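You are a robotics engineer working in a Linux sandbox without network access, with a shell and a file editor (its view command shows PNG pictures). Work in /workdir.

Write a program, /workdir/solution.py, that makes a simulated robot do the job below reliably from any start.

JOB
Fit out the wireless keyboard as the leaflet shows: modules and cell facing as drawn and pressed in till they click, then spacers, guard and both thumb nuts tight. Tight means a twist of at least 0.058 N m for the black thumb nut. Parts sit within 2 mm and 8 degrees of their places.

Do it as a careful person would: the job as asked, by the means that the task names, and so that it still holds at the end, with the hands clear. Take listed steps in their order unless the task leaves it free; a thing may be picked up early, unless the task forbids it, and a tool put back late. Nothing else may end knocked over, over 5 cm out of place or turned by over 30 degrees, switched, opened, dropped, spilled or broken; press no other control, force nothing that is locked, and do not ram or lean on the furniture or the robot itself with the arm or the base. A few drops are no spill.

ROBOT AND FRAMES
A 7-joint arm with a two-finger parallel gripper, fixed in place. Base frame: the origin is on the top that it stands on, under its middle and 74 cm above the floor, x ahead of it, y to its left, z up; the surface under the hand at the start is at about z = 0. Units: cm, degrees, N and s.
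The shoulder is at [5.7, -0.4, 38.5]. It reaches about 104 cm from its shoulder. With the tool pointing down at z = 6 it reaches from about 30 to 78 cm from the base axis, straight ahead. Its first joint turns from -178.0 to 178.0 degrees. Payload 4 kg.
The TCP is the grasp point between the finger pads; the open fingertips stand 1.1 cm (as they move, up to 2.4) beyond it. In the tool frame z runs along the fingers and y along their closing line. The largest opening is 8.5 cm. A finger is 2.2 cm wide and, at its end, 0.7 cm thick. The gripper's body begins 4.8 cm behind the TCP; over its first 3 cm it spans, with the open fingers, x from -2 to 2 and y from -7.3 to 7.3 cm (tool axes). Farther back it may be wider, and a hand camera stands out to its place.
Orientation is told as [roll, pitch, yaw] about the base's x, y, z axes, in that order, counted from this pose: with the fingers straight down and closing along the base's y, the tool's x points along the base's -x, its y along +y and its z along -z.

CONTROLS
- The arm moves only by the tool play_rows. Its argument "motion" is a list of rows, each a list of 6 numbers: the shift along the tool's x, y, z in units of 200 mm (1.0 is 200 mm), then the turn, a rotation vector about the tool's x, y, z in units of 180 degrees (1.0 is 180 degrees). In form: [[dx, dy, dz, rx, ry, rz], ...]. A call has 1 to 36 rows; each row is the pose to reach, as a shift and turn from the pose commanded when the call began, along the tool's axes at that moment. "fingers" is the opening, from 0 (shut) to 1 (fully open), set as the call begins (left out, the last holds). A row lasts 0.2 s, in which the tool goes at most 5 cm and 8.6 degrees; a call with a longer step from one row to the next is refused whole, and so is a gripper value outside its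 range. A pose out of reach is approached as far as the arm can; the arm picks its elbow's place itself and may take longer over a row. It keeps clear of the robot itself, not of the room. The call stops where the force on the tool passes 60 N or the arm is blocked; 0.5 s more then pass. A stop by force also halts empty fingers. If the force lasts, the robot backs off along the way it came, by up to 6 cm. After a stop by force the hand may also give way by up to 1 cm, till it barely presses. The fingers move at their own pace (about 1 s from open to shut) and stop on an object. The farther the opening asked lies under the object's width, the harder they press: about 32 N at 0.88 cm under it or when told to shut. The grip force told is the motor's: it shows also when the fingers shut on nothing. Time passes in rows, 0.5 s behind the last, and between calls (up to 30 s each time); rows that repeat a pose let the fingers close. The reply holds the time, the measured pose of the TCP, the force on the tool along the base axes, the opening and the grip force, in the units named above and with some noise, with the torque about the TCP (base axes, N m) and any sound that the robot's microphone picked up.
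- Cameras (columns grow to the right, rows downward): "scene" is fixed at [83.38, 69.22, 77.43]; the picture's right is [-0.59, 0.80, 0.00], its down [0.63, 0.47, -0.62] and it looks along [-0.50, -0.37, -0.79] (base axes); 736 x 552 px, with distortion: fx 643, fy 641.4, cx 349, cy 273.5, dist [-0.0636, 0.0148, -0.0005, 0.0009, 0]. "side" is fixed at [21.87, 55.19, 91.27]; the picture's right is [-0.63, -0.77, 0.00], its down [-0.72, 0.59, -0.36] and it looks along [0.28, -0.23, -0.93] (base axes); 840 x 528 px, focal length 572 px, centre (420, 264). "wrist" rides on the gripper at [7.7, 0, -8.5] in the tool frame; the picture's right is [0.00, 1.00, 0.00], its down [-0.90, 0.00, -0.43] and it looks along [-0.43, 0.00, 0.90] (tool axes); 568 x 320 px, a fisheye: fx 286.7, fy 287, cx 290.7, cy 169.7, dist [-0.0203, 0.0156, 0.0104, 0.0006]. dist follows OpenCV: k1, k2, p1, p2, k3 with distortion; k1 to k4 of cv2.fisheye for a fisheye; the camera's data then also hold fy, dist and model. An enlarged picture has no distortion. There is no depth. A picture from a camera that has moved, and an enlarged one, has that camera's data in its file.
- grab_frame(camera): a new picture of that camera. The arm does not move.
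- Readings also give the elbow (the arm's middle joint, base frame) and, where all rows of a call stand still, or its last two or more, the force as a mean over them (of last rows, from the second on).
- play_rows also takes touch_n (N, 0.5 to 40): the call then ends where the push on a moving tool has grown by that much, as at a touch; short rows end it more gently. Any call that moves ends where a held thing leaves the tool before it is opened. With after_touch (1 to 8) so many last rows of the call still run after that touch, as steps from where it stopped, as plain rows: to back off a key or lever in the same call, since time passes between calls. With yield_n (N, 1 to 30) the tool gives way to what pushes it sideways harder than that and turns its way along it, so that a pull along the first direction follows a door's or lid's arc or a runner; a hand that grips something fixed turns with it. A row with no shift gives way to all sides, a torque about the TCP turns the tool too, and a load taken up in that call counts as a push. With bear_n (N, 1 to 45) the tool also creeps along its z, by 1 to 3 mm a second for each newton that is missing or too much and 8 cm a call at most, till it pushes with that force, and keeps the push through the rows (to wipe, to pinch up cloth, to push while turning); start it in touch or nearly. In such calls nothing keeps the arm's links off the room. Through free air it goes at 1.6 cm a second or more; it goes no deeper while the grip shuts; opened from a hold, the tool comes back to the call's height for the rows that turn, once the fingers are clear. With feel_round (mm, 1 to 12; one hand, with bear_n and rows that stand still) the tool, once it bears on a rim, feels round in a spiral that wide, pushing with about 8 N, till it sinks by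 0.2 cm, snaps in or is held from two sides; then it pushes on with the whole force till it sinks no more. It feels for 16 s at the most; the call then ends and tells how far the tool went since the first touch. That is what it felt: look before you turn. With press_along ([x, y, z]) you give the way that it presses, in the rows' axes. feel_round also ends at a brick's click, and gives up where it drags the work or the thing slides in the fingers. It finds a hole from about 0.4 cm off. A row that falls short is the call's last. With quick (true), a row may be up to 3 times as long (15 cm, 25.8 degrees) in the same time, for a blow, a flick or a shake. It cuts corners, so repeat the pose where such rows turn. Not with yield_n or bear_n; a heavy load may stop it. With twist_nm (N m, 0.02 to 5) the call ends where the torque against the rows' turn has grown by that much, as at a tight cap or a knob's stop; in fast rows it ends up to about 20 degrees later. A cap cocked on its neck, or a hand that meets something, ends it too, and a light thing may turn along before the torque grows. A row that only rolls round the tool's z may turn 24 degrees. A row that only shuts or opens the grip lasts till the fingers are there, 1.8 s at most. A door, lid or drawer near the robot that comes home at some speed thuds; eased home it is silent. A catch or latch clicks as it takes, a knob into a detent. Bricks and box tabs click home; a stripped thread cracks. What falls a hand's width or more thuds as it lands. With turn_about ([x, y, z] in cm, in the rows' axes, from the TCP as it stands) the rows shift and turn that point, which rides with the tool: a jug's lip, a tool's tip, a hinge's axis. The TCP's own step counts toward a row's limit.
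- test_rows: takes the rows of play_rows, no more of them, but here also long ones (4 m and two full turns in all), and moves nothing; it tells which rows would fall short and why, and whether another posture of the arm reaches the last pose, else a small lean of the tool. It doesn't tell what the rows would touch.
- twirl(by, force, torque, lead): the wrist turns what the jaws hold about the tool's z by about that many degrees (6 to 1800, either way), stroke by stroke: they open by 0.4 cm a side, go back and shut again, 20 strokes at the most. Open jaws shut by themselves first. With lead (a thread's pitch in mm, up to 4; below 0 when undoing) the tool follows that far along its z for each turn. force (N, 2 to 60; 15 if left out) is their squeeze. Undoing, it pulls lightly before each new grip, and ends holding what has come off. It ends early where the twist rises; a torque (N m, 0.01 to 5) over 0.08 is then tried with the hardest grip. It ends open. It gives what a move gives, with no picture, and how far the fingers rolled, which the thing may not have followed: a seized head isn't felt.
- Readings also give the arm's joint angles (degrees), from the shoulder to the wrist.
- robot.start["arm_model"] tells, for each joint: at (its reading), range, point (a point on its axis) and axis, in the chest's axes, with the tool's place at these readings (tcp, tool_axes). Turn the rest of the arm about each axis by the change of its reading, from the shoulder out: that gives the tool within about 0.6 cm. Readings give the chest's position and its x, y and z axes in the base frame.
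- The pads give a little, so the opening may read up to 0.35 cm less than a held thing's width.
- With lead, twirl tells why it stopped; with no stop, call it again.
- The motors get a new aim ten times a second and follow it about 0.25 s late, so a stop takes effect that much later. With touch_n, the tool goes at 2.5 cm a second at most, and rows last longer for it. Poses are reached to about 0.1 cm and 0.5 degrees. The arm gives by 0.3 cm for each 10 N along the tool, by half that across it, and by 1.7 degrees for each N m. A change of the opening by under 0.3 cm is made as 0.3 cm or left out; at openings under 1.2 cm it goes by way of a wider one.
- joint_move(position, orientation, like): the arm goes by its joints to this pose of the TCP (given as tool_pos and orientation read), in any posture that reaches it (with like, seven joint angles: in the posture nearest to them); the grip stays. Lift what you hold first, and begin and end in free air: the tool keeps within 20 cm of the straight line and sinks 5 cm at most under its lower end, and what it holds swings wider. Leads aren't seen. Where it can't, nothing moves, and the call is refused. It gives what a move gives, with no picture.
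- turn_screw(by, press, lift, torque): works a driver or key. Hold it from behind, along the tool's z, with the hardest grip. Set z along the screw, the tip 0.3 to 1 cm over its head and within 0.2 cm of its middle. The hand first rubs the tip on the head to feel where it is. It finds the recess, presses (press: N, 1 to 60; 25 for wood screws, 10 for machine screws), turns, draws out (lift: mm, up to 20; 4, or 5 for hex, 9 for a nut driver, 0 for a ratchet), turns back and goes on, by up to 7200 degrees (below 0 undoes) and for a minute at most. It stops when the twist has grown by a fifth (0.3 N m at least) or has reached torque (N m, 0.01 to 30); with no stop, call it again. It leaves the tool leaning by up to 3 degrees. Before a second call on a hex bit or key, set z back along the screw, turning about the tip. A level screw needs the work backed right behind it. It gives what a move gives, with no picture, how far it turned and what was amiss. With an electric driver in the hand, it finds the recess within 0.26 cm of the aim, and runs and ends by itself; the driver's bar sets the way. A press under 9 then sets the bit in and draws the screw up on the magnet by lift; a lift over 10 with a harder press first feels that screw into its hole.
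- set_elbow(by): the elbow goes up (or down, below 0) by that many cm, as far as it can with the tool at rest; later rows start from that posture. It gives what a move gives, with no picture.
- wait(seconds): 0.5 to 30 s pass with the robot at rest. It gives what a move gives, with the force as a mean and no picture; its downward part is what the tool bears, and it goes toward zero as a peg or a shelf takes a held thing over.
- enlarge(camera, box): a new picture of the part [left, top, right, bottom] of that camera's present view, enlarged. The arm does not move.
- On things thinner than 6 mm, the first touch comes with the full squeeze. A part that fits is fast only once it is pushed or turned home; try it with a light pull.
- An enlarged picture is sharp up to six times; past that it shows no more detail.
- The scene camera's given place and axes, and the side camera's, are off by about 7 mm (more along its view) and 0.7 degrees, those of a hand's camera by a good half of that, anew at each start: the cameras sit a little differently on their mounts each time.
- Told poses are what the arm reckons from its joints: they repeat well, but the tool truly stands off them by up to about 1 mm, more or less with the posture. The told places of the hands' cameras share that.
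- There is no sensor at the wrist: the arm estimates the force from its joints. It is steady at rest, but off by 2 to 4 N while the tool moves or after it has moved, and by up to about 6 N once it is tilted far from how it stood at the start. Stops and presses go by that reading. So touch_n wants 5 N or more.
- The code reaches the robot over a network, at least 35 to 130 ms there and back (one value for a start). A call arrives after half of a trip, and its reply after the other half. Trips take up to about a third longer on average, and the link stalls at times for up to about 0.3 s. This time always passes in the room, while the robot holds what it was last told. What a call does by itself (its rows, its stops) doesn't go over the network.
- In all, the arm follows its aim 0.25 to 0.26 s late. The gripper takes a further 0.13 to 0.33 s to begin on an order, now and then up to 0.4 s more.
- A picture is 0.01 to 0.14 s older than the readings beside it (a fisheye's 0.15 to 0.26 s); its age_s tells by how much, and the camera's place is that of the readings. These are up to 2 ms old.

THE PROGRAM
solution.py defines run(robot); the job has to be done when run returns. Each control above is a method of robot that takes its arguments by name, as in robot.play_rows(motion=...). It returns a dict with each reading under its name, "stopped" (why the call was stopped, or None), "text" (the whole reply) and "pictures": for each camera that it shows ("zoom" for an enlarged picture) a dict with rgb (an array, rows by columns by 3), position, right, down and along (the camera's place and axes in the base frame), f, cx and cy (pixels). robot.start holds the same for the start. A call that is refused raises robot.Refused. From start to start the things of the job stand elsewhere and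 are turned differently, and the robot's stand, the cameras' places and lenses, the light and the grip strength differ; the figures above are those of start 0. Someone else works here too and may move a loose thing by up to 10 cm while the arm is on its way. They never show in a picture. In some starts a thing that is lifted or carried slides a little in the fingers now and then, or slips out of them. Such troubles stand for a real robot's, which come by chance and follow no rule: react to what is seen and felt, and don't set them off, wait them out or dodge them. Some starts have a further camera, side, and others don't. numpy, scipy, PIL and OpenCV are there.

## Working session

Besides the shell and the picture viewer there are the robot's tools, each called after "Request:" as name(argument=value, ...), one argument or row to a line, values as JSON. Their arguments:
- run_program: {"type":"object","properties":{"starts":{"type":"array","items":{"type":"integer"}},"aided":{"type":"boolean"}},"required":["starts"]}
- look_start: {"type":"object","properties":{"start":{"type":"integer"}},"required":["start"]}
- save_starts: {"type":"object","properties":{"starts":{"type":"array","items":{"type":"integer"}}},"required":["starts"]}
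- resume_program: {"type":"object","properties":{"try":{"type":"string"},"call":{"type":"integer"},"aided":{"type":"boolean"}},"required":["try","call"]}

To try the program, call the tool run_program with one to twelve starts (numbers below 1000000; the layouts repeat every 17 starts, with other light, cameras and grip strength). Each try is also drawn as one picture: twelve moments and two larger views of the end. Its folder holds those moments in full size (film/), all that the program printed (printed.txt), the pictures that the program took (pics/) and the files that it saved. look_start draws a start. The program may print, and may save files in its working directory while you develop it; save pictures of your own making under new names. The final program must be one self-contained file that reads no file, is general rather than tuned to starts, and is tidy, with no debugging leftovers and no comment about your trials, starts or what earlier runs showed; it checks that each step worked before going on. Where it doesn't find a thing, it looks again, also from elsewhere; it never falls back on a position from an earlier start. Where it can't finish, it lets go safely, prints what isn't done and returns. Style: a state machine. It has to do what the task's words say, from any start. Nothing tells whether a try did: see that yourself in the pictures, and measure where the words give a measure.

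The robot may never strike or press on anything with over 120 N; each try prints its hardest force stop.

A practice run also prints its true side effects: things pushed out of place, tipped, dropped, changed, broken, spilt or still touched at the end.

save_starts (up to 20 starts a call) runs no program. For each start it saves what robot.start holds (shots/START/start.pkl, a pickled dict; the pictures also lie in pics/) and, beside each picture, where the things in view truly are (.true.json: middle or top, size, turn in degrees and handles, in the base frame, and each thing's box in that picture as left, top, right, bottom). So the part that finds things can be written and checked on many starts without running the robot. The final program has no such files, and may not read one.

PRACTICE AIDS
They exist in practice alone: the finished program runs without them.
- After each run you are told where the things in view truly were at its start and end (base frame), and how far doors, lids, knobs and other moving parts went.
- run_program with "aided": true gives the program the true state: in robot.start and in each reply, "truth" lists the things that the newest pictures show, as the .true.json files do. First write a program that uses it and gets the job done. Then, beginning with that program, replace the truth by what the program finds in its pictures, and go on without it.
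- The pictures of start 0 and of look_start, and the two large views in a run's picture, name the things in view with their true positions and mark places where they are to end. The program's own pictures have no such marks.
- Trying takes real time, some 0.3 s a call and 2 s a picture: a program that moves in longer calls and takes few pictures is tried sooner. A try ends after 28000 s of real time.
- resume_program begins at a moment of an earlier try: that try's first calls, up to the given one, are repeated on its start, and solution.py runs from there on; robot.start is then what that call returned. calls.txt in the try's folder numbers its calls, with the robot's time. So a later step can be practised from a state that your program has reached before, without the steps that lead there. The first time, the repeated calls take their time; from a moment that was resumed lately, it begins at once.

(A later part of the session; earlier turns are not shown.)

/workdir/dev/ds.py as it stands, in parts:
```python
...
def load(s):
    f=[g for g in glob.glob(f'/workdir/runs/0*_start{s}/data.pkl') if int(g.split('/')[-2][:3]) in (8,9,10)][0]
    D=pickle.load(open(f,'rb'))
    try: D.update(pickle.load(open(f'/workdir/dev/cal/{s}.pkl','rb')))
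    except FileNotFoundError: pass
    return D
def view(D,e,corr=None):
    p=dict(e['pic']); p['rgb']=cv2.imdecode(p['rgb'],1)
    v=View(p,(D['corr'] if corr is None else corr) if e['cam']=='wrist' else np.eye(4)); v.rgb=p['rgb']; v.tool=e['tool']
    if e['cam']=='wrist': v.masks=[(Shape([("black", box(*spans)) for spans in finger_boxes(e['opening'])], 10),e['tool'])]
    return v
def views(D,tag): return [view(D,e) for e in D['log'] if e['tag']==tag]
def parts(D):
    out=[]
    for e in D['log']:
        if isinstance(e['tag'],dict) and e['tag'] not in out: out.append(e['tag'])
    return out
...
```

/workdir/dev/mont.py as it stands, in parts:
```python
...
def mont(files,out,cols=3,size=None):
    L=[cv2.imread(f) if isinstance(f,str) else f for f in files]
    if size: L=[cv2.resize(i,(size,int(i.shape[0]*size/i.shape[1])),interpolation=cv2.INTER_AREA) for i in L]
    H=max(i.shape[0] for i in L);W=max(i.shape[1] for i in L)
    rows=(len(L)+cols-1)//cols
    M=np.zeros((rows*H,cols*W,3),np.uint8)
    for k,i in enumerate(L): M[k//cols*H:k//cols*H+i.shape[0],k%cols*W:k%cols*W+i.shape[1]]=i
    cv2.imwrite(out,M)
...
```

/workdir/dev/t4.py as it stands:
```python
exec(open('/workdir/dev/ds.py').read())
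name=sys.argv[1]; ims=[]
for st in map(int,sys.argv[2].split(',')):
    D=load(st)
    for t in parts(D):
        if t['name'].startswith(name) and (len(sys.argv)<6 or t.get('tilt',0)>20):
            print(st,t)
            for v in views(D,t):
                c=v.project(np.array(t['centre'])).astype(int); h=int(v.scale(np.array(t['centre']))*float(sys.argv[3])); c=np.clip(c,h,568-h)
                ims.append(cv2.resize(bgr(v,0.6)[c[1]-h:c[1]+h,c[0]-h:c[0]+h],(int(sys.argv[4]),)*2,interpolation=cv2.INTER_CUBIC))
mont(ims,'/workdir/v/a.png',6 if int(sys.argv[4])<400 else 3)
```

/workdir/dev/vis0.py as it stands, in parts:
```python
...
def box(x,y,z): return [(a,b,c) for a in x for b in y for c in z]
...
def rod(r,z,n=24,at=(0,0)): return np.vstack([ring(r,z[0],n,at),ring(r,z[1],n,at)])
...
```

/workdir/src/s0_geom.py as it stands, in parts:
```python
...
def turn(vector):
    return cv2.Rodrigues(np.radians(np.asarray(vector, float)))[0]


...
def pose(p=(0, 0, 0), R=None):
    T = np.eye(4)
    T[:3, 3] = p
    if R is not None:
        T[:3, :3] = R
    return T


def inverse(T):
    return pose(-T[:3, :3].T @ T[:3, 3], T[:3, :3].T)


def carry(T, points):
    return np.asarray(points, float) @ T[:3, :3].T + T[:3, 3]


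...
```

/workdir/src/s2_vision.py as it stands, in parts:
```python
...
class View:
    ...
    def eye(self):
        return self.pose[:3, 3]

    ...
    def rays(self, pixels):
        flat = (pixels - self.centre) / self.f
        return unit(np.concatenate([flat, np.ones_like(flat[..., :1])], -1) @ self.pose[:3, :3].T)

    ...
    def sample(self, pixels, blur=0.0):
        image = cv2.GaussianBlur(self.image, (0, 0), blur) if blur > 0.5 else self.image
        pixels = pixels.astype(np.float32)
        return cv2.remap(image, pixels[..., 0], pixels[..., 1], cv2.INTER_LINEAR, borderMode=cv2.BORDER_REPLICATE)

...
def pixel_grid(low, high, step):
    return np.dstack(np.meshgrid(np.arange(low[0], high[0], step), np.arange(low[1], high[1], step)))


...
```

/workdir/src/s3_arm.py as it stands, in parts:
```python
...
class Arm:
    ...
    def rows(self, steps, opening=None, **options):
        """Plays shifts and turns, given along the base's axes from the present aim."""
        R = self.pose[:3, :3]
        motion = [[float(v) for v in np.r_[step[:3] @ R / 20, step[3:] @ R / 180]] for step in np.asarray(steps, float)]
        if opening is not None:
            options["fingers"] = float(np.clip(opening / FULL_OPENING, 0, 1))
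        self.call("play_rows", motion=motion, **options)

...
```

View /workdir/v/b.png

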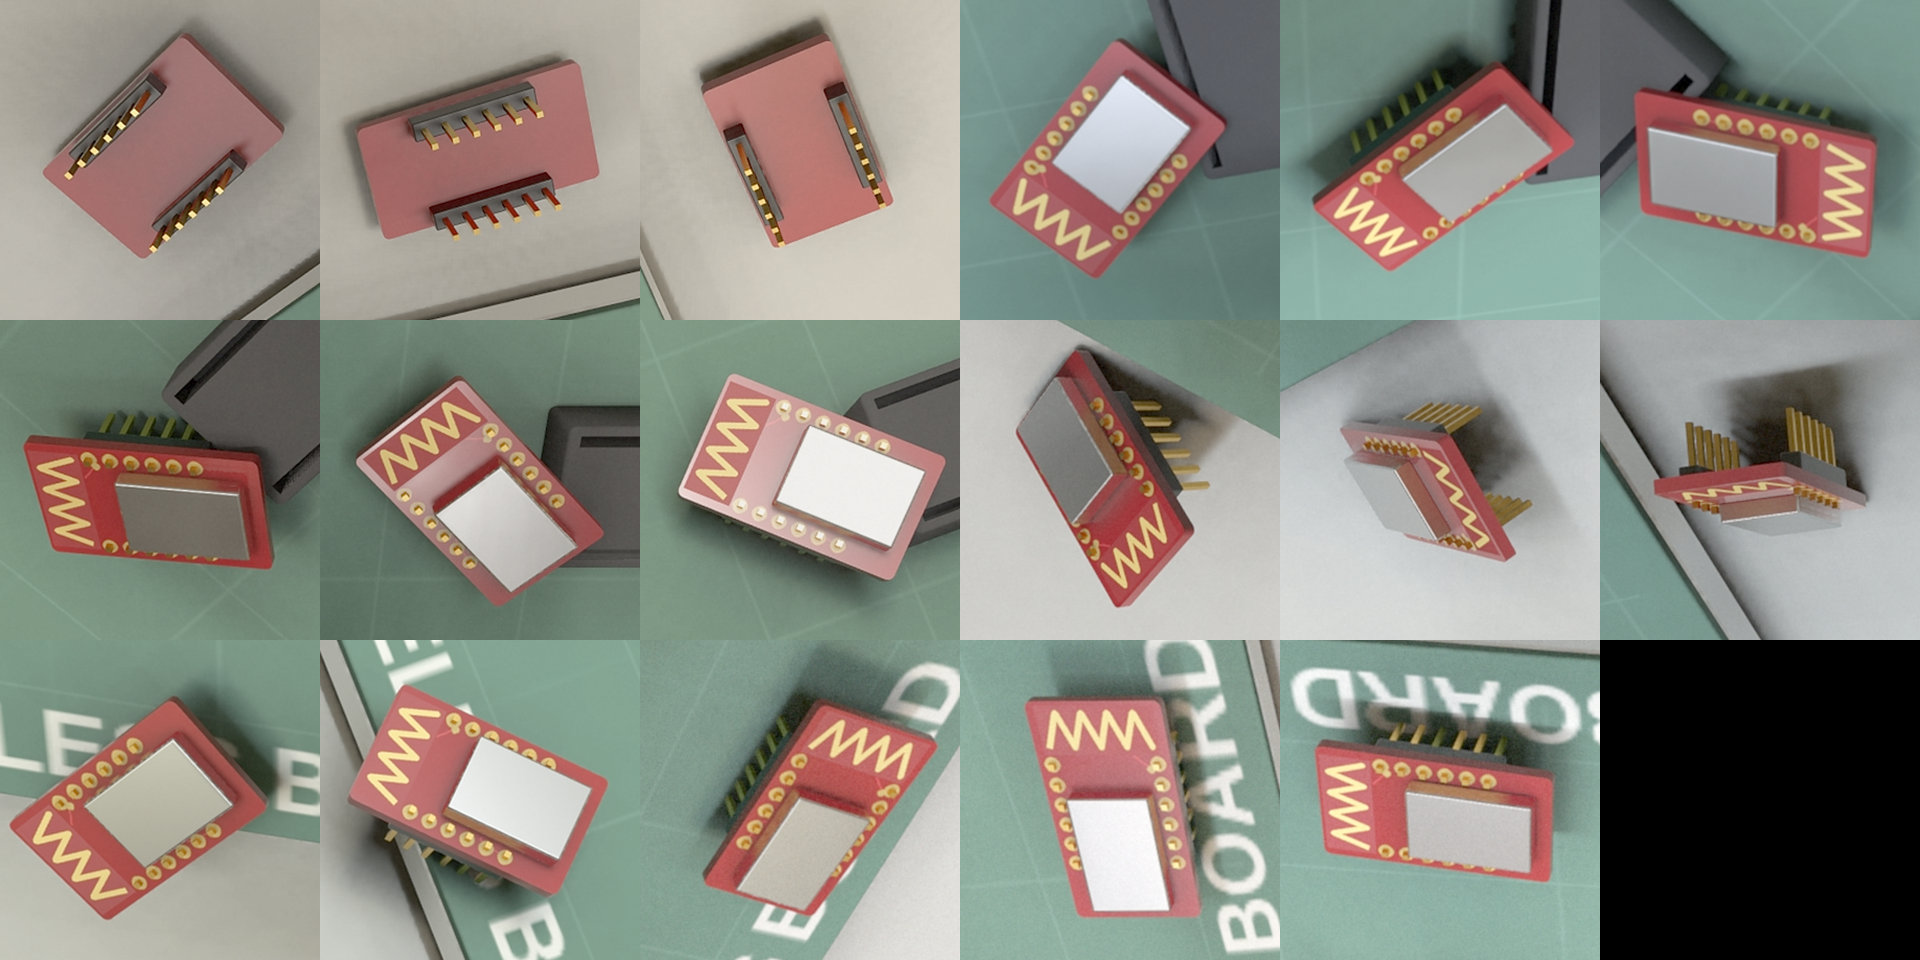

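View /workdir/v/a.png

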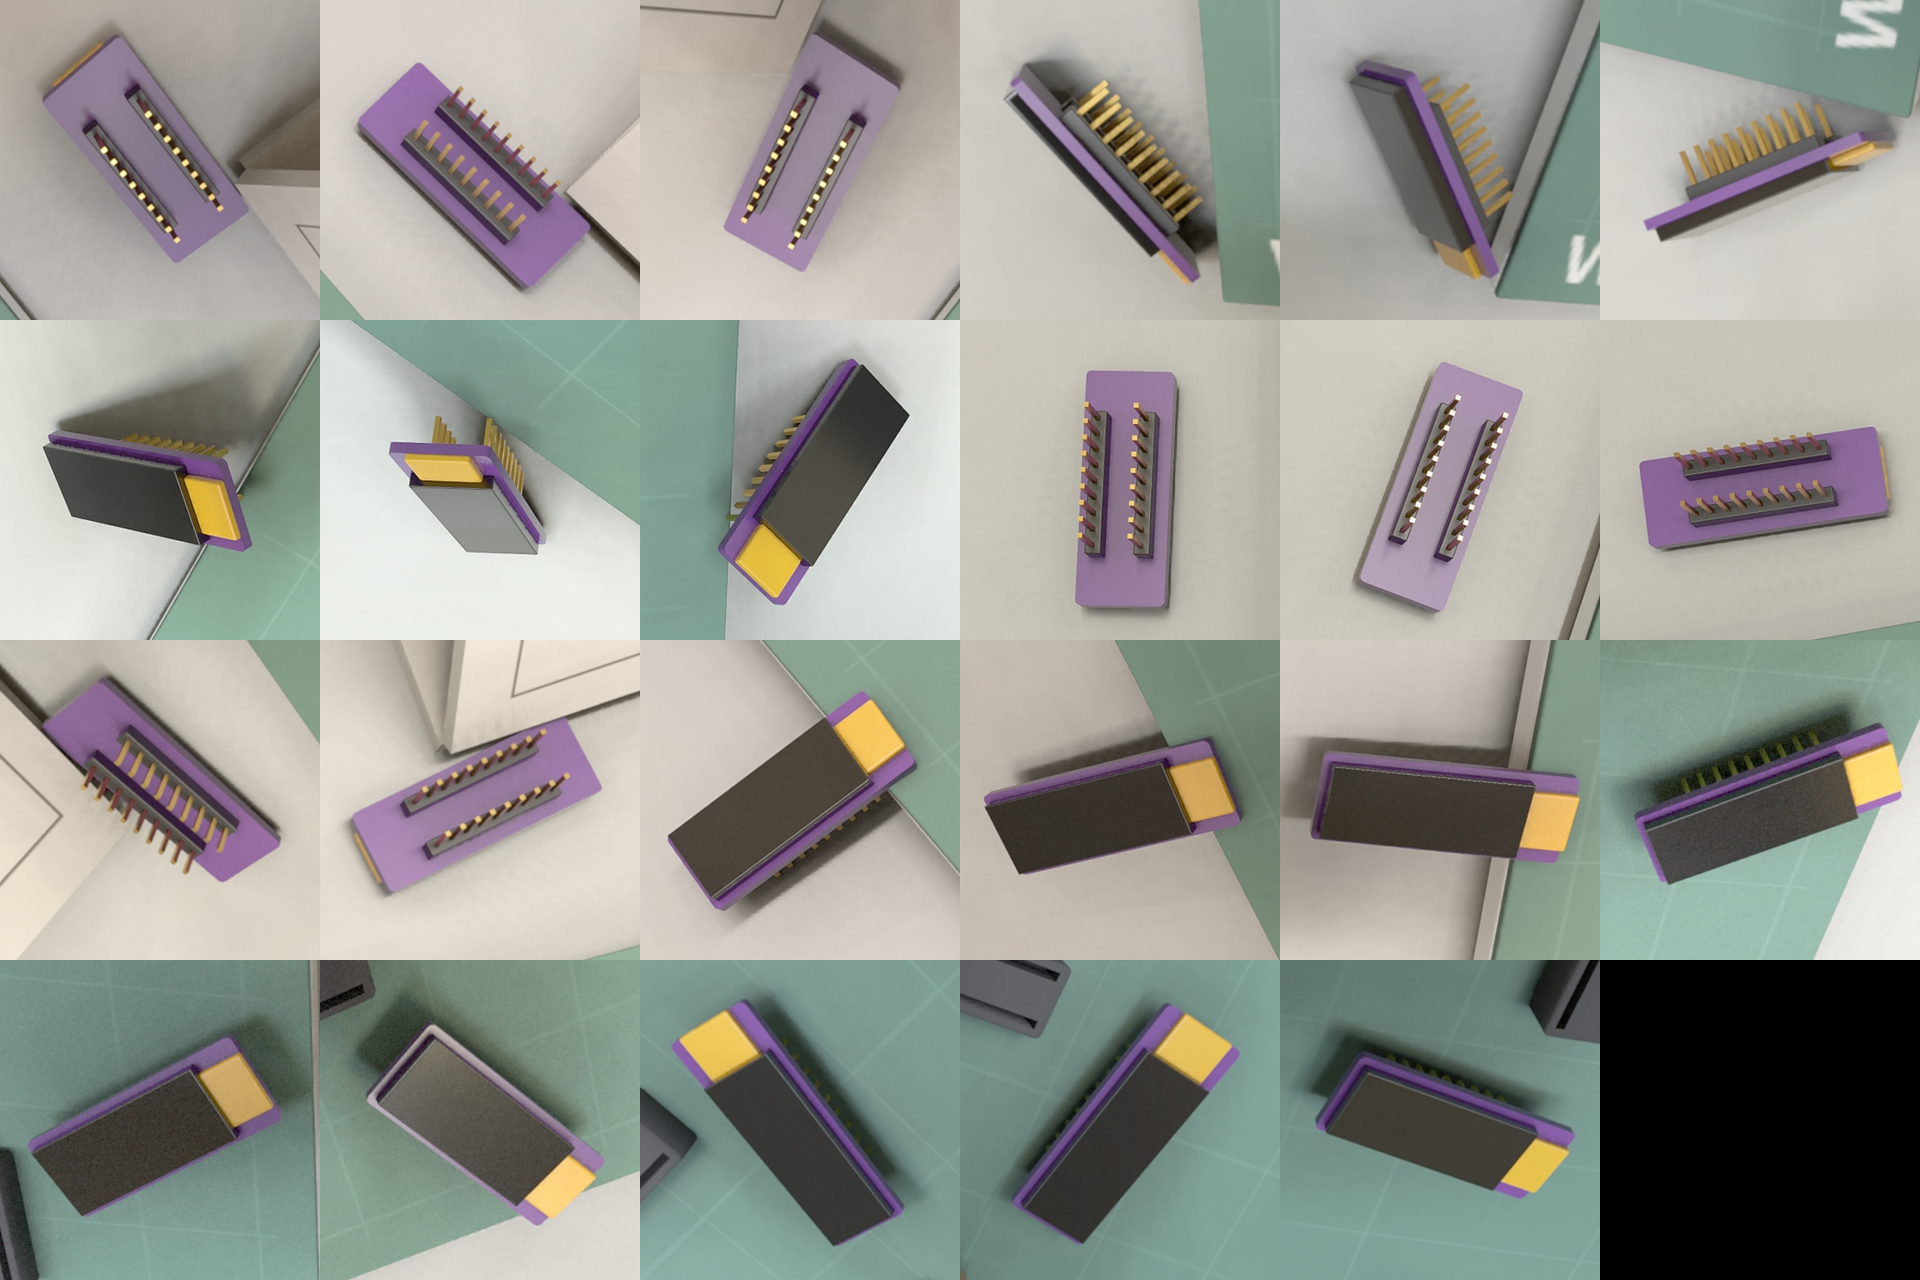

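```bash
cd /workdir && python3 dev/t4.py black 7,12,14,16,5 1.4 300 && cp v/a.png v/b.png && python3 dev/t4.py brass 2,5,15 1.6 300 && cp v/a.png v/c.png && python3 dev/t4.py "green cell" 2,5,15,9 3 300 && python3 -c "
import cv2,numpy as np
cv2.imwrite('v/a.png',np.vstack([cv2.imread('v/c.png'),cv2.imread('v/a.png')]))"
```

```text
7 {'name': 'black thumb nut', 'centre': [20.2, 67.9, 0.8], 'size': [1.6, 1.6, 1.3], 'yaw': -90.0, 'tilt': 90, 'foot_top_z': [-0.2, 1.8]}
7 {'name': 'black thumb nut', 'centre': [23.2, 62.1, 1.7], 'size': [1.6, 1.6, 1.3], 'yaw': -14.0, 'tilt': 0, 'foot_top_z': [1.0, 2.3]}
12 {'name': 'black thumb nut', 'centre': [64.8, 17.0, 1.7], 'size': [1.6, 1.6, 1.3], 'yaw': 175.0, 'tilt': 0, 'foot_top_z': [1.0, 2.3]}
12 {'name': 'black thumb nut', 'centre': [81.3, 13.8, 0.7], 'size': [1.6, 1.6, 1.3], 'yaw': 90.0, 'tilt': 180, 'foot_top_z': [0.0, 1.3]}
14 {'name': 'black thumb nut', 'centre': [22.4, 19.0, 0.8], 'size': [1.6, 1.6, 1.3], 'yaw': -77.0, 'tilt': 90, 'foot_top_z': [0.0, 1.7]}
14 {'name': 'black thumb nut', 'centre': [29.3, 38.2, 1.7], 'size': [1.6, 1.6, 1.3], 'yaw': 167.0, 'tilt': 0, 'foot_top_z': [1.0, 2.3]}
16 {'name': 'black thumb nut', 'centre': [67.7, 24.8, 1.7], 'size': [1.6, 1.6, 1.3], 'yaw': -55.0, 'tilt': 0, 'foot_top_z': [1.0, 2.3]}
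16 {'name': 'black thumb nut', 'centre': [54.4, 37.5, 1.7], 'size': [1.6, 1.6, 1.3], 'yaw': -10.0, 'tilt': 0, 'foot_top_z': [1.0, 2.3]}
5 {'name': 'black thumb nut', 'centre': [68.2, 22.6, 1.7], 'size': [1.6, 1.6, 1.3], 'yaw': 153.0, 'tilt': 0, 'foot_top_z': [1.0, 2.3]}
5 {'name': 'black thumb nut', 'centre': [68.9, 12.7, 1.7], 'size': [1.6, 1.6, 1.3], 'yaw': -41.0, 'tilt': 0, 'foot_top_z': [1.0, 2.3]}
2 {'name': 'brass spacer', 'centre': [56.1, 28.6, 0.5], 'size': [1.2, 1.0, 2.0], 'yaw': 21.0, 'tilt': 90, 'foot_top_z': [0.0, 1.0]}
2 {'name': 'brass spacer', 'centre': [80.4, 17.6, 2.0], 'size': [1.2, 1.0, 2.0], 'yaw': 76.0, 'tilt': 0, 'foot_top_z': [1.0, 3.0]}
5 {'name': 'brass spacer', 'centre': [61.7, 32.0, 1.1], 'size': [1.2, 1.0, 2.0], 'yaw': 171.0, 'tilt': 52, 'foot_top_z': [0.0, 2.2]}
5 {'name': 'brass spacer', 'centre': [73.5, 13.0, 2.0], 'size': [1.2, 1.0, 2.0], 'yaw': 27.0, 'tilt': 0, 'foot_top_z': [1.0, 3.0]}
15 {'name': 'brass spacer', 'centre': [30.6, 65.5, 2.0], 'size': [1.2, 1.0, 2.0], 'yaw': -84.0, 'tilt': 0, 'foot_top_z': [1.0, 3.0]}
15 {'name': 'brass spacer', 'centre': [24.3, 60.5, 0.5], 'size': [1.2, 1.0, 2.0], 'yaw': 90.0, 'tilt': 90, 'foot_top_z': [-0.3, 1.3]}
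2 {'name': 'green cell', 'centre': [45.8, -0.8, 1.7], 'size': [1.4, 5.0, 1.4], 'yaw': -146.0, 'tilt': 0, 'foot_top_z': [1.0, 2.4]}
5 {'name': 'green cell', 'centre': [45.8, -6.9, 1.7], 'size': [1.4, 5.0, 1.4], 'yaw': 45.0, 'tilt': 0, 'foot_top_z': [1.0, 2.4]}
15 {'name': 'green cell', 'centre': [42.8, 30.7, 1.7], 'size': [1.4, 5.0, 1.4], 'yaw': -178.0, 'tilt': 0, 'foot_top_z': [1.0, 2.4]}
9 {'name': 'green cell', 'centre': [60.8, 36.3, 1.7], 'size': [1.4, 5.0, 1.4], 'yaw': 123.0, 'tilt': 0, 'foot_top_z': [1.0, 2.4]}
```

View /workdir/v/b.png

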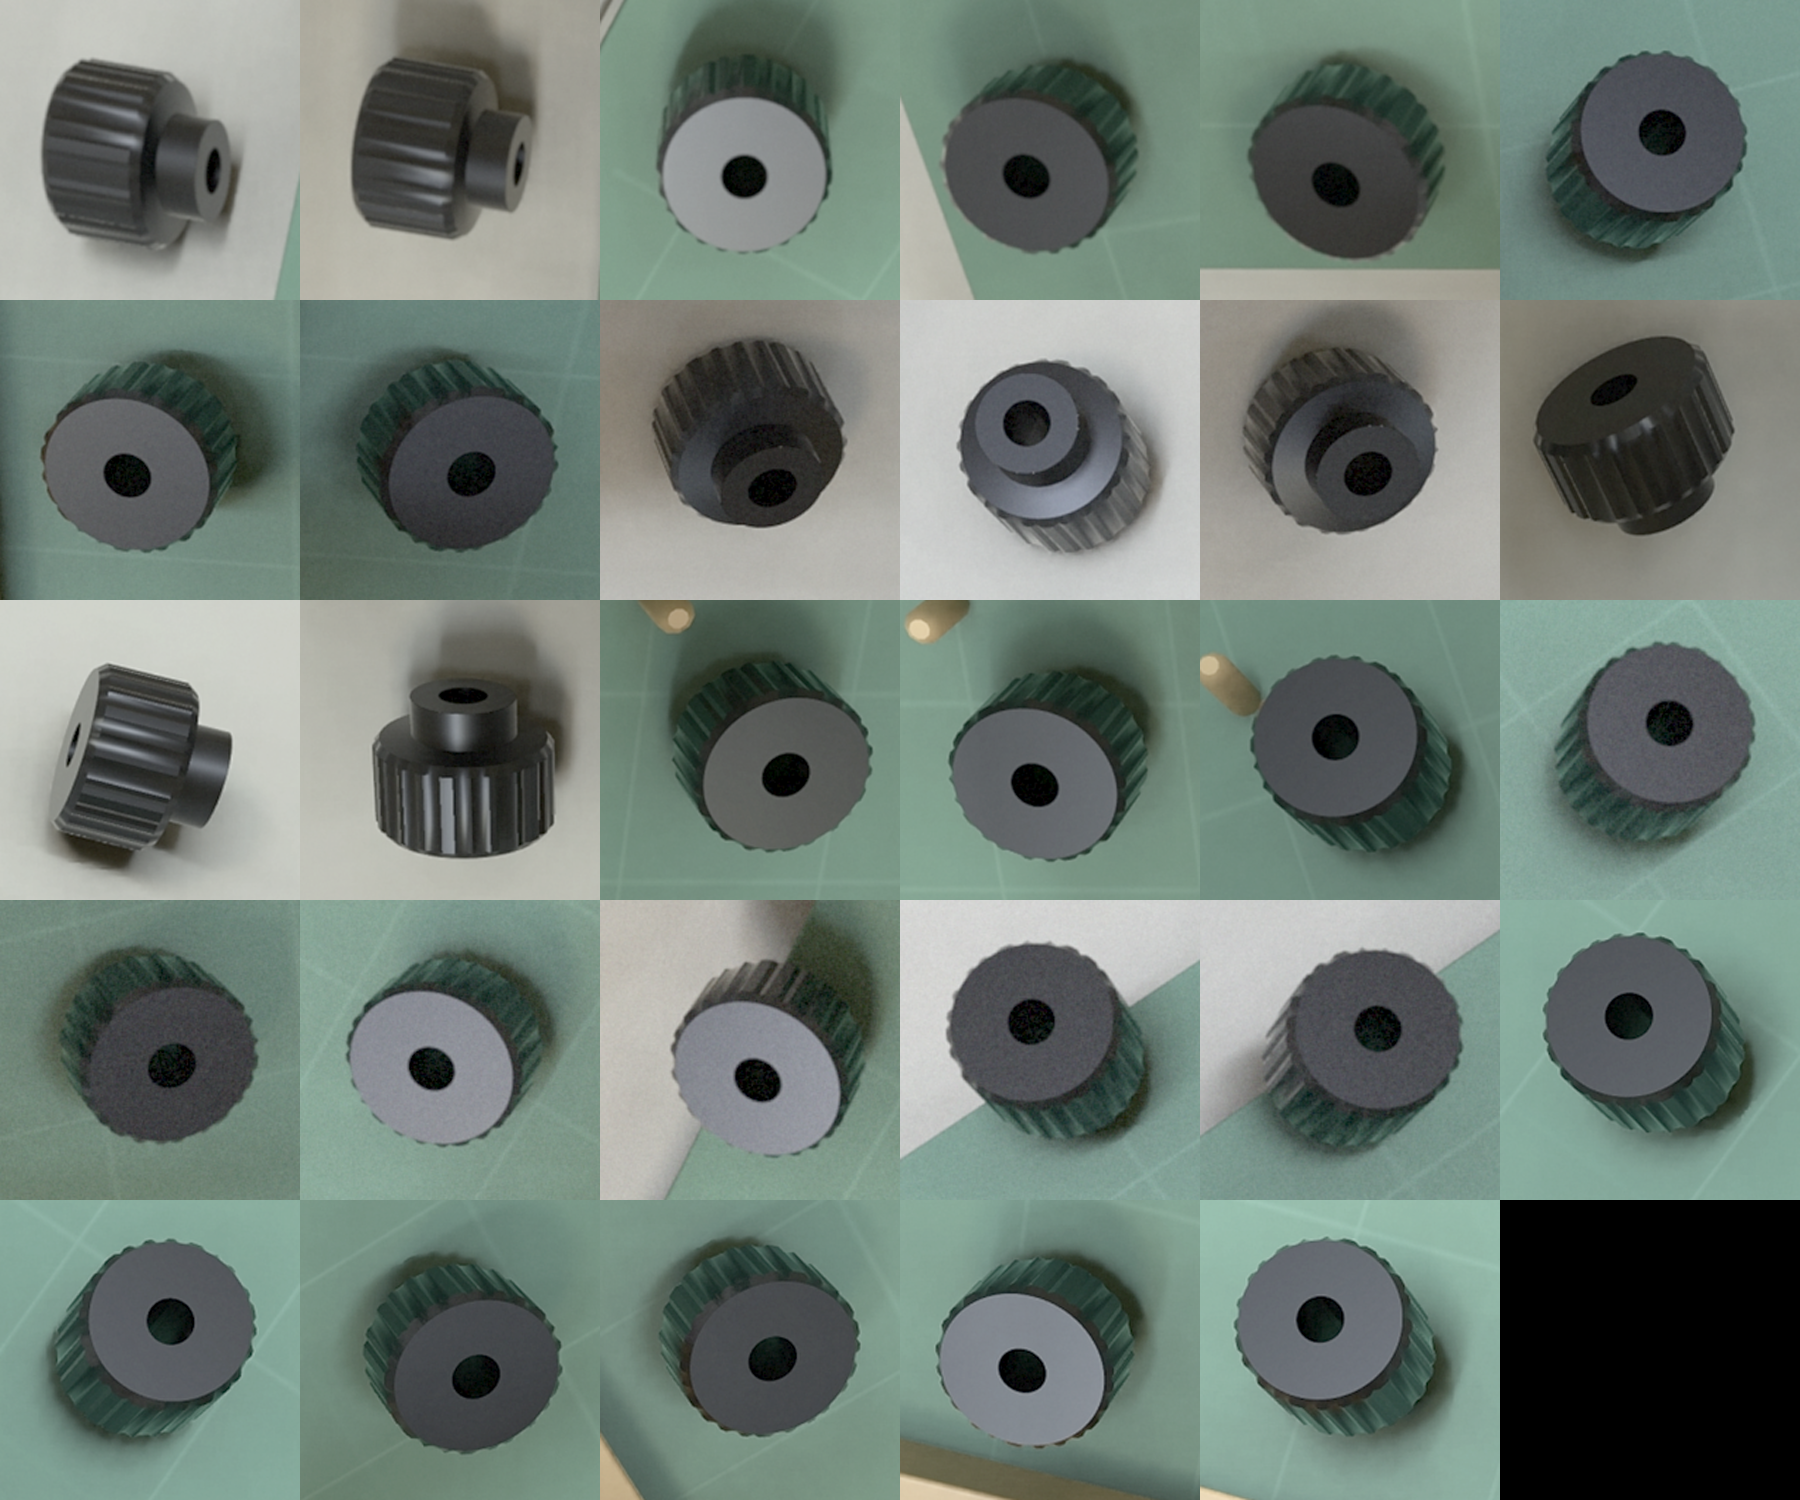

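View /workdir/v/a.png

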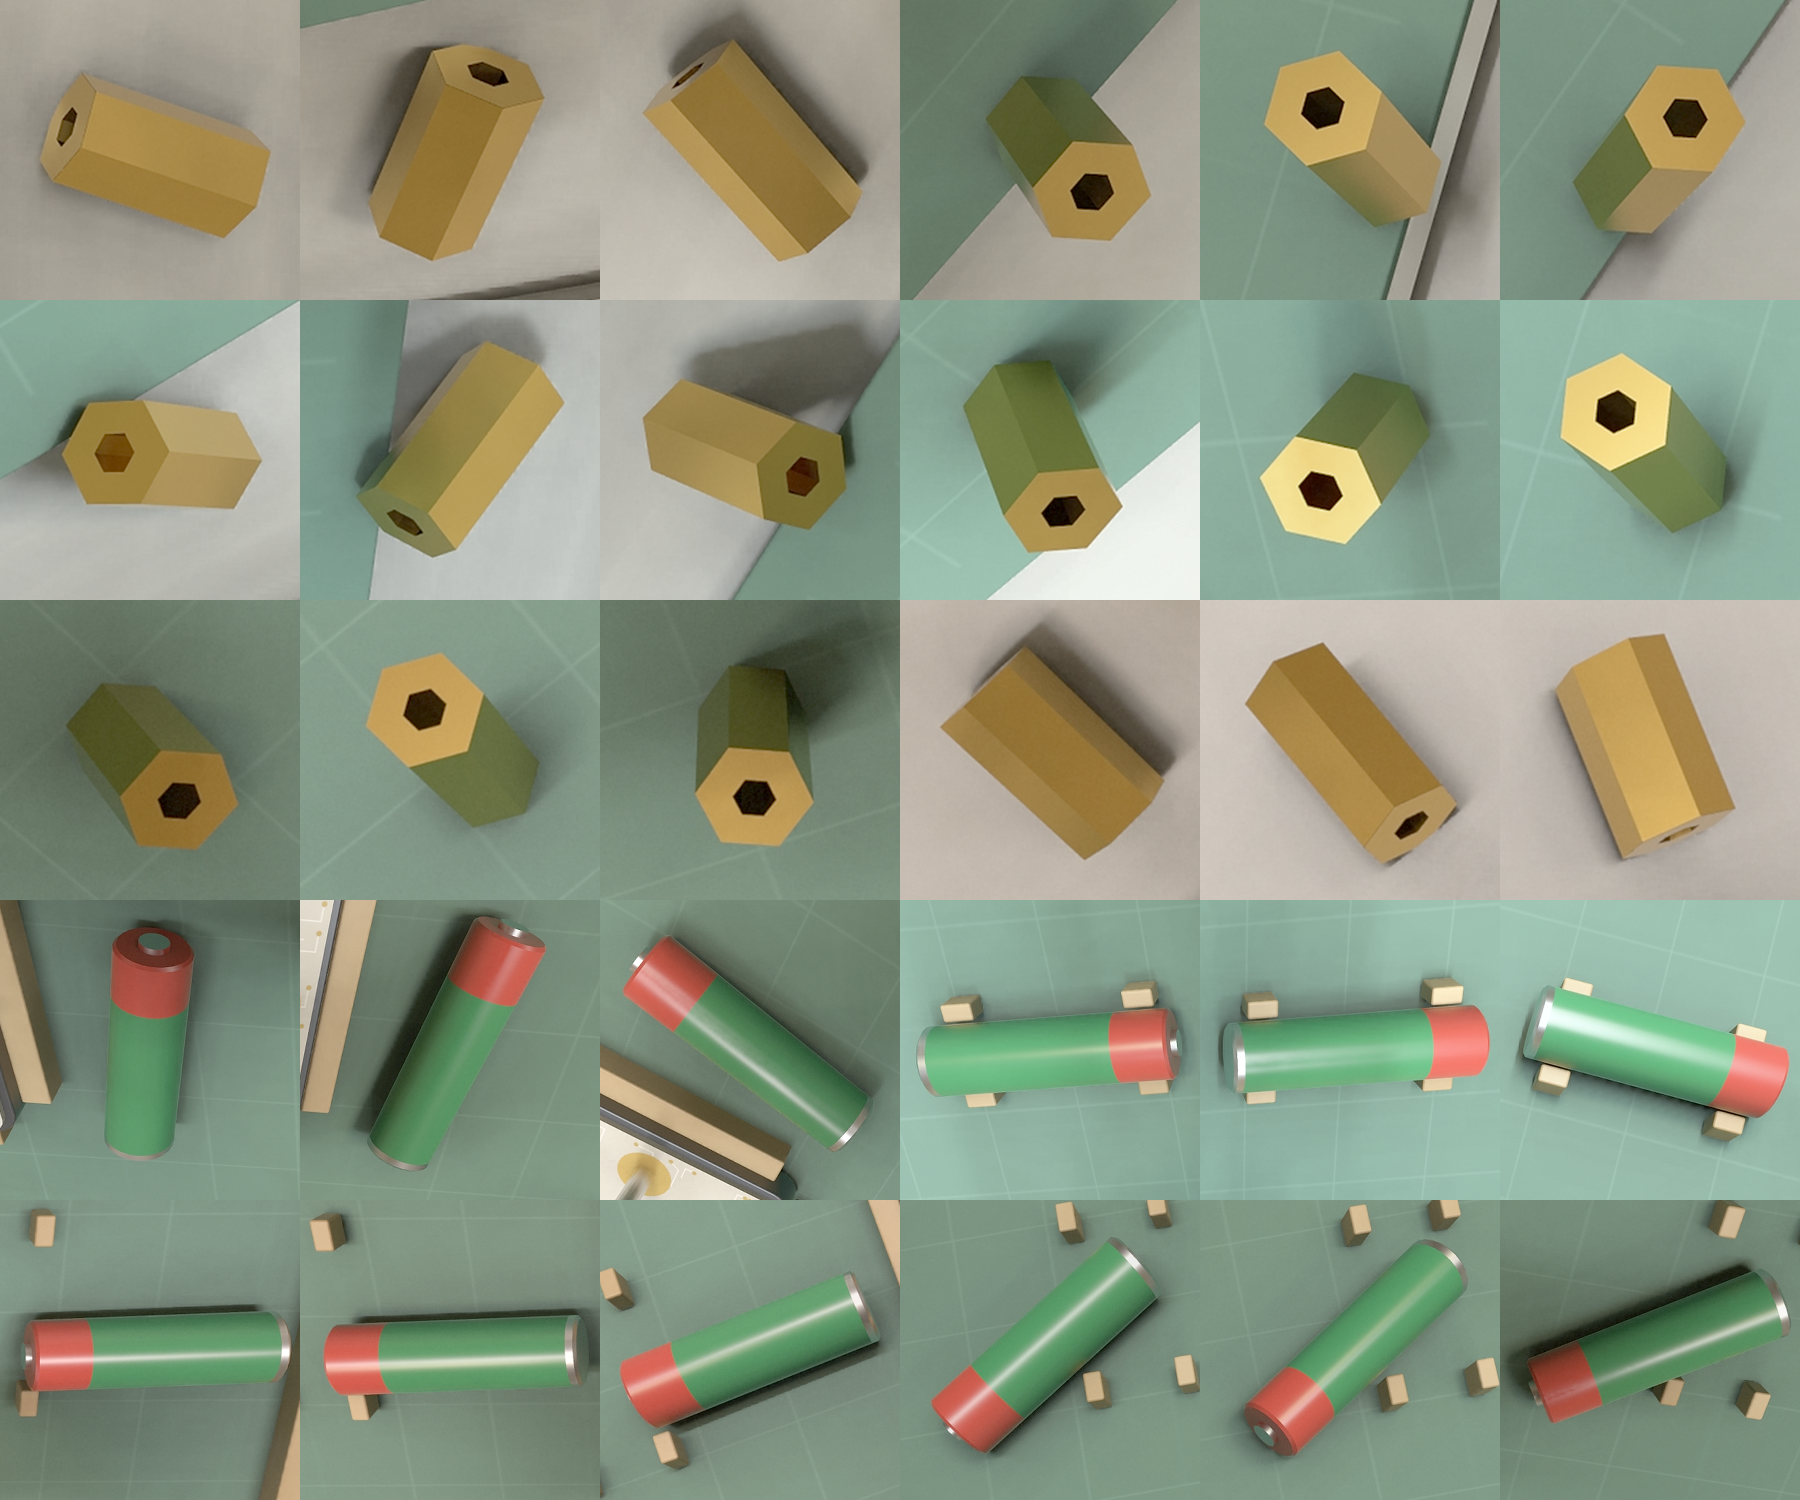

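```bash
cd /workdir && cat > dev/fit_parts.py <<'EOF'
exec(open('/workdir/dev/ds.py').read())
O={'np':np,'cv2':cv2,'rv':turn,'rvec':turn_of}; exec(open('/workdir/dev/vis0.py').read(),O)
pm=span
def groups(name,starts,upright=True):
    G=[]
    for st in starts:
        D=load(st)
        for t in parts(D):
            if t['name'].startswith(name) and t['tilt']==0:
                V=[O['View'](dict(rgb=v.rgb,f=v.f,cx=v.centre[0],cy=v.centre[1]),v.pose[:3,:3],v.pose[:3,3]) for v in views(D,t)]
                c=np.array(t['centre']); c[2]=t['foot_top_z'][0]
                G.append([V,turn(Z*t['yaw']),c])
    return G
def module(P,row,n):
    S=[(box(pm(P['w']),(P['y0'],P['y1']),(P['z0'],P['z1'])),'pcb')]
    for sx in (-1,1):
        S.append((box(pm(P['hw'],sx*row),pm(P['hl']),(P['pin'],P['z0'])),'black'))
        for k in range(n):
            y=(k-(n-1)/2)*P['pitch']
            S.append((box(pm(P['pw'],sx*row),pm(P['pw'],y),(0,P['pin'])),'gold'))
            if 'pad' in P: S.append((rod(P['pad'],(P['z1'],P['z1']+.002),12,(sx*row,y)),'gold'))
    return S
if __name__=='__main__':
  which=sys.argv[1]
  if which=='blue':
    P=dict(w=.9,y0=-1.68,y1=1.62,z0=.85,z1=1.01,hw=.125,hl=1.52,pin=.6,pw=.032,pitch=.254,pad=.085,uw=.44,u0=1.0,u1=1.72,uz=1.3,cw=.33,c0=-.65,c1=0.05,cz=1.1)
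    def build(P): return module(P,.762,12)+[(box(pm(P['uw']),(P['u0'],P['u1']),(P['z1'],P['uz'])),'steel'),(box(pm(P['cw']),(P['c0'],P['c1']),(P['z1'],P['cz'])),'black')]
  if which=='red':
    P=dict(w=.8,y0=-1.4,y1=1.4,z0=.85,z1=1.01,hw=.125,hl=.76,pin=.6,pw=.032,pitch=.254,pad=.085,uw=.47,u0=-1.1,u1=.25,uz=1.22)
    def build(P): return module(P,.635,6)+[(box(pm(P['uw']),(P['u0'],P['u1']),(P['z1'],P['uz'])),'steel')]
  if which=='purple':
    P=dict(w=.7,y0=-1.9,y1=1.9,z0=.85,z1=1.01,hw=.125,hl=1.14,pin=.6,pw=.032,pitch=.254,uw=.6,u0=-1.75,u1=1.15,uz=1.2,cw=.47,c0=1.15,c1=1.87,cz=1.1)
    def build(P): return module(P,.381,9)+[(box(pm(P['uw']),(P['u0'],P['u1']),(P['z1'],P['uz'])),'black'),(box(pm(P['cw']),(P['c0'],P['c1']),(P['z1'],P['cz'])),'orange')]
  G=groups(which,(1,2,3,5,8,11,13,15,16,6))
  P,m=O['fit_shape'](build,P,list(P),G,Ls=(8,6,4,3,3,2,2),spacing=0.08,tilt=0.5,prior=0.08)
  print([round(g[2][2],2) for g in G])
  mont([O['overlay'](m,v,g[1],g[2],1.5,600) for g in G[:2] for v in g[0]],'/workdir/v/a.png',3)
EOF
for w in red purple blue; do python3 dev/fit_parts.py $w; cp v/a.png v/$w.png; done
```

```text
inl 0.63 w=0.802 y0=-1.400 y1=1.398 z0=0.788 z1=0.946 hw=0.142 hl=0.755 pin=0.593 pw=0.036 pitch=0.254 pad=0.097 uw=0.486 u0=-1.187 u1=0.282 uz=1.175
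[np.float64(1.13), np.float64(1.06), np.float64(1.04), np.float64(1.14), np.float64(1.1), np.float64(1.07), np.float64(1.06), np.float64(1.02), np.float64(1.11)]
inl 0.78 w=0.705 y0=-1.905 y1=1.904 z0=0.946 z1=0.947 hw=0.135? hl=1.148 pin=0.528? pw=0.038 pitch=0.253 uw=0.597 u0=-1.796 u1=1.195 uz=1.161 cw=0.452 c0=1.150? c1=1.916 cz=1.062
[np.float64(1.06), np.float64(1.06), np.float64(0.99), np.float64(0.04), np.float64(1.0), np.float64(0.99), np.float64(0.97)]
inl 0.72 w=0.904 y0=-1.651 y1=1.650 z0=0.951 z1=0.953 hw=0.142 hl=1.561 pin=0.602 pw=0.035 pitch=0.254 pad=0.098 uw=0.410 u0=1.046 u1=1.716 uz=1.263 cw=0.351 c0=-0.600 c1=0.101 cz=1.043
[np.float64(1.15), np.float64(1.05), np.float64(1.04), np.float64(1.03), np.float64(1.09), np.float64(1.05), np.float64(1.0), np.float64(1.05), np.float64(1.03), np.float64(1.04)]
```

View /workdir/v/a.png

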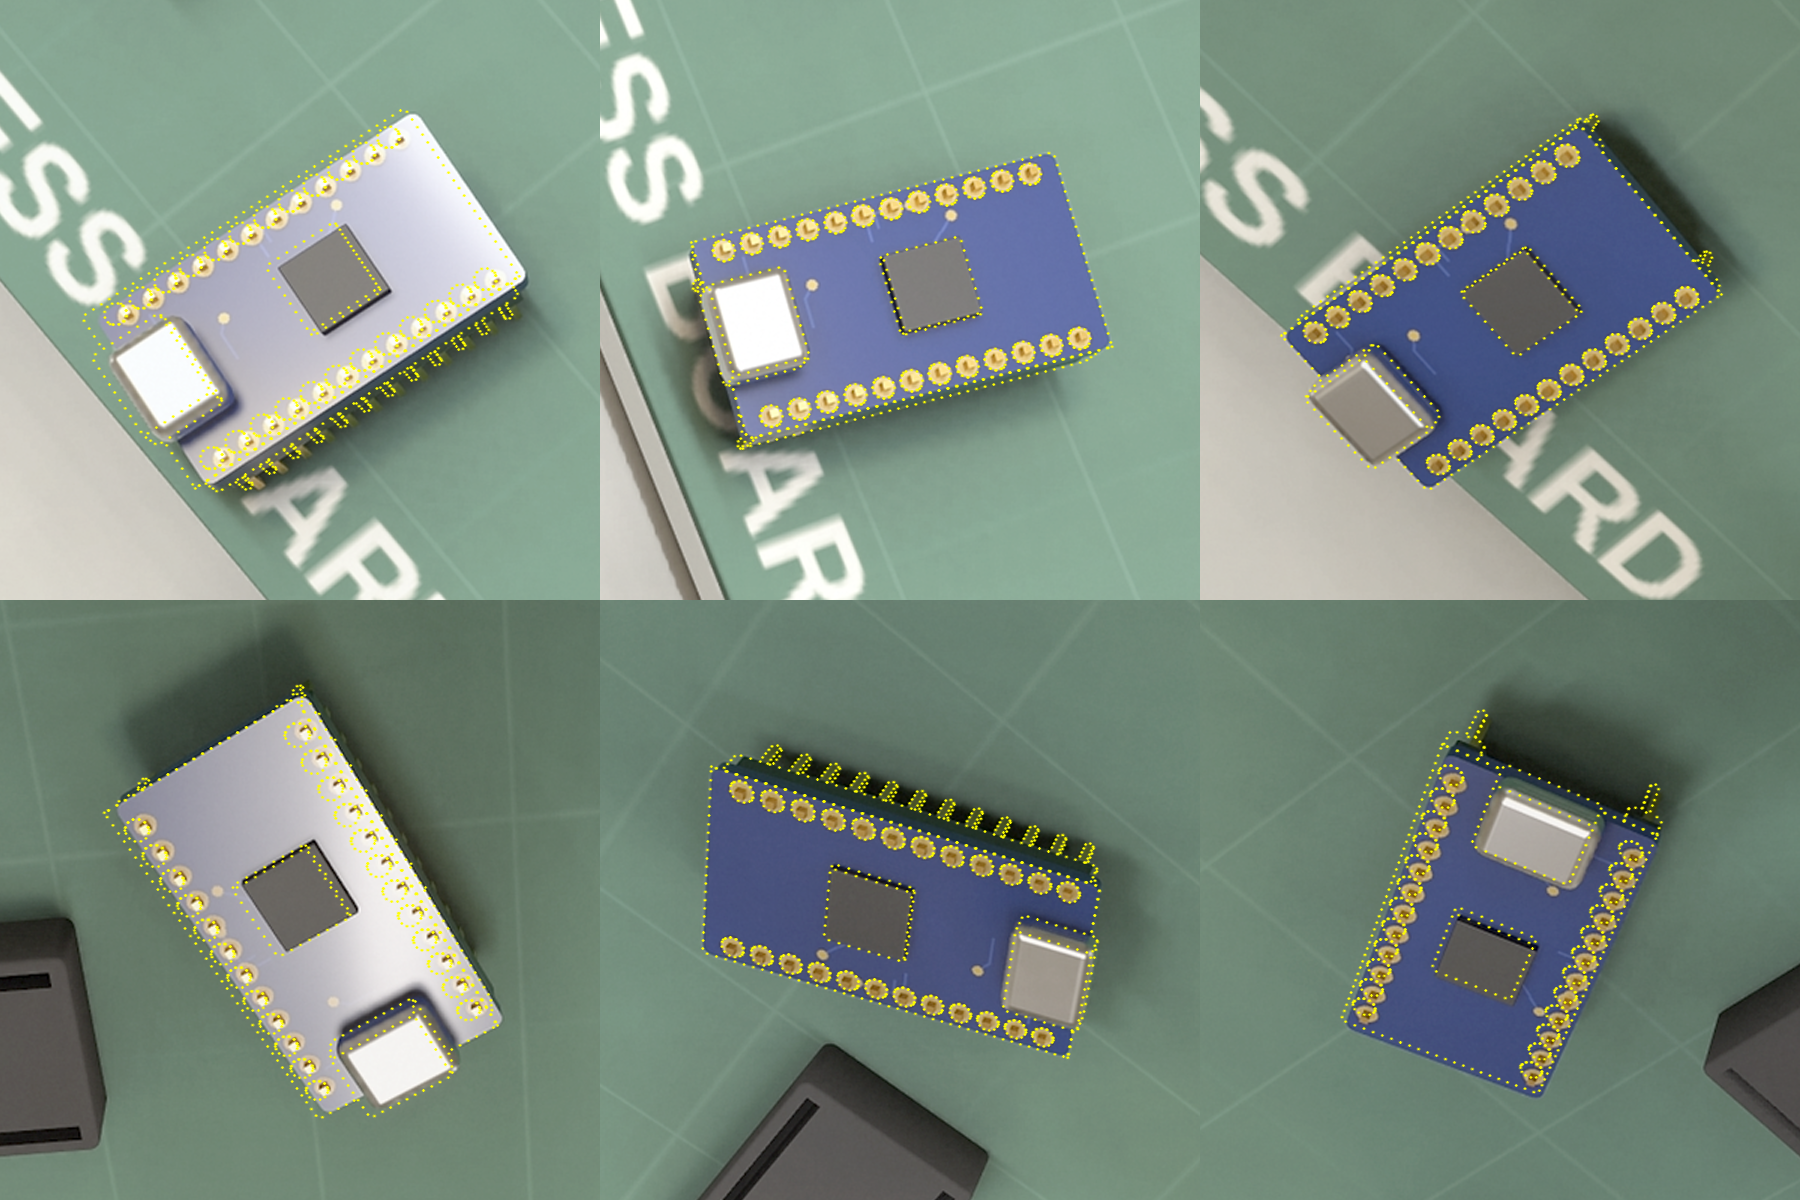

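```bash
cd /workdir && cat > dev/t5.py <<'EOF'
exec(open('/workdir/dev/ds.py').read())
for st in range(17):
    D=load(st); kit=D['kit']; rows={'table':[],'board':[],'deck':[],'key':[]}
    for e in D['log']:
        if e['cam']!='wrist': continue
        v=view(D,e)
        g=pixel_grid((20,20),(560,440),12).reshape(-1,2); r=v.rays(g); c=v.sample(g[None])[0]
        def at(z): return carry(inverse(kit),v.eye+r*((z-v.eye[2])/r[:,2])[:,None])
        p=at(1.0); ax=np.abs(p[:,0])
        for k,m in (('board',(ax>13)&(ax<28)&(np.abs(p[:,1])<10.5)),('table',((ax>30)|(p[:,1]<-12.5))&(ax<38)&(p[:,1]<11)&(p[:,1]>-20))):
            if m.sum()>100: rows[k].append(np.median(c[m],0))
        p=at(2.2); m=(np.abs(p[:,0])<10)&(p[:,1]>-4)&(p[:,1]<2)
        if m.sum()>100 and e['tag']=='calib': rows['deck'].append(np.median(c[m],0))
    s=f'{st:2d} '
    for k in ('deck','table','board'):
        a=np.array(rows[k]); l=np.log(a[:,[0,2]]/a[:,[1]])
        s+=f'| {k} {l.mean(0).round(2)} +-{l.std(0).round(2)} G {a[:,1].min():.0f}-{a[:,1].max():.0f} '
    print(s)
EOF
python3 dev/t5.py
```

```text
 0 | deck [ 0.08 -0.07] +-[0.02 0.01] G 143-200 | table [ 0.06 -0.07] +-[0.01 0.02] G 121-191 | board [-0.27 -0.19] +-[0.02 0.02] G 71-141 
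 1 | deck [ 0.04 -0.08] +-[0.01 0.01] G 158-198 | table [ 0.02 -0.08] +-[0.01 0.01] G 131-228 | board [-0.3 -0.2] +-[0.02 0.02] G 73-153 
 2 | deck [ 0.06 -0.11] +-[0.01 0.01] G 141-186 | table [ 0.04 -0.1 ] +-[0.01 0.01] G 125-196 | board [-0.29 -0.23] +-[0.02 0.03] G 71-124 
 3 | deck [-0.02 -0.  ] +-[0.01 0.01] G 146-190 | table [-0.04  0.01] +-[0.01 0.01] G 131-203 | board [-0.37 -0.12] +-[0.02 0.03] G 75-132 
 4 | deck [ 0.03 -0.06] +-[0.01 0.01] G 153-204 | table [ 0.01 -0.05] +-[0.01 0.01] G 149-199 | board [-0.33 -0.16] +-[0.02 0.02] G 79-134 
 5 | deck [-0.01 -0.06] +-[0.01 0.02] G 172-233 | table [-0.02 -0.05] +-[0.   0.01] G 182-237 | board [-0.36 -0.16] +-[0.01 0.03] G 102-162 
 6 | deck [ 0.   -0.03] +-[0.01 0.01] G 160-222 | table [-0.01 -0.01] +-[0.01 0.01] G 156-215 | board [-0.35 -0.13] +-[0.02 0.02] G 84-151 
 7 | deck [ 0.01 -0.09] +-[0.01 0.01] G 169-240 | table [-0.01 -0.08] +-[0.   0.01] G 180-205 | board [-0.35 -0.2 ] +-[0.02 0.02] G 94-146 
 8 | deck [-0.02 -0.07] +-[0.01 0.02] G 139-202 | table [-0.04 -0.06] +-[0.01 0.01] G 121-184 | board [-0.38 -0.18] +-[0.02 0.02] G 74-122 
 9 | deck [ 0.05 -0.12] +-[0.01 0.01] G 121-164 | table [ 0.03 -0.11] +-[0.   0.01] G 117-176 | board [-0.3  -0.23] +-[0.02 0.02] G 61-109 
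10 | deck [ 0.07 -0.13] +-[0.01 0.01] G 156-214 | table [ 0.05 -0.12] +-[0.   0.01] G 135-207 | board [-0.28 -0.24] +-[0.01 0.01] G 86-140 
11 | deck [ 0.01 -0.08] +-[0.01 0.02] G 152-188 | table [-0.   -0.07] +-[0.   0.01] G 146-185 | board [-0.34 -0.19] +-[0.02 0.03] G 73-130 
12 | deck [ 0.01 -0.04] +-[0.02 0.02] G 144-192 | table [-0.01 -0.03] +-[0.01 0.02] G 126-190 | board [-0.35 -0.15] +-[0.03 0.04] G 75-127 
13 | deck [ 0.04 -0.1 ] +-[0.01 0.02] G 138-190 | table [ 0.02 -0.09] +-[0.   0.01] G 149-188 | board [-0.31 -0.21] +-[0.01 0.02] G 78-124 
14 | deck [-0.   -0.09] +-[0.01 0.02] G 153-194 | table [-0.02 -0.08] +-[0.   0.01] G 122-218 | board [-0.35 -0.2 ] +-[0.01 0.03] G 70-145 
15 | deck [ 0.09 -0.1 ] +-[0.01 0.01] G 137-202 | table [ 0.07 -0.09] +-[0.01 0.01] G 146-180 | board [-0.26 -0.21] +-[0.01 0.02] G 68-127 
16 | deck [ 0.03 -0.06] +-[0.02 0.03] G 172-218 | table [ 0.01 -0.03] +-[0.01 0.01] G 158-228 | board [-0.33 -0.16] +-[0.05 0.04] G 86-151 
```

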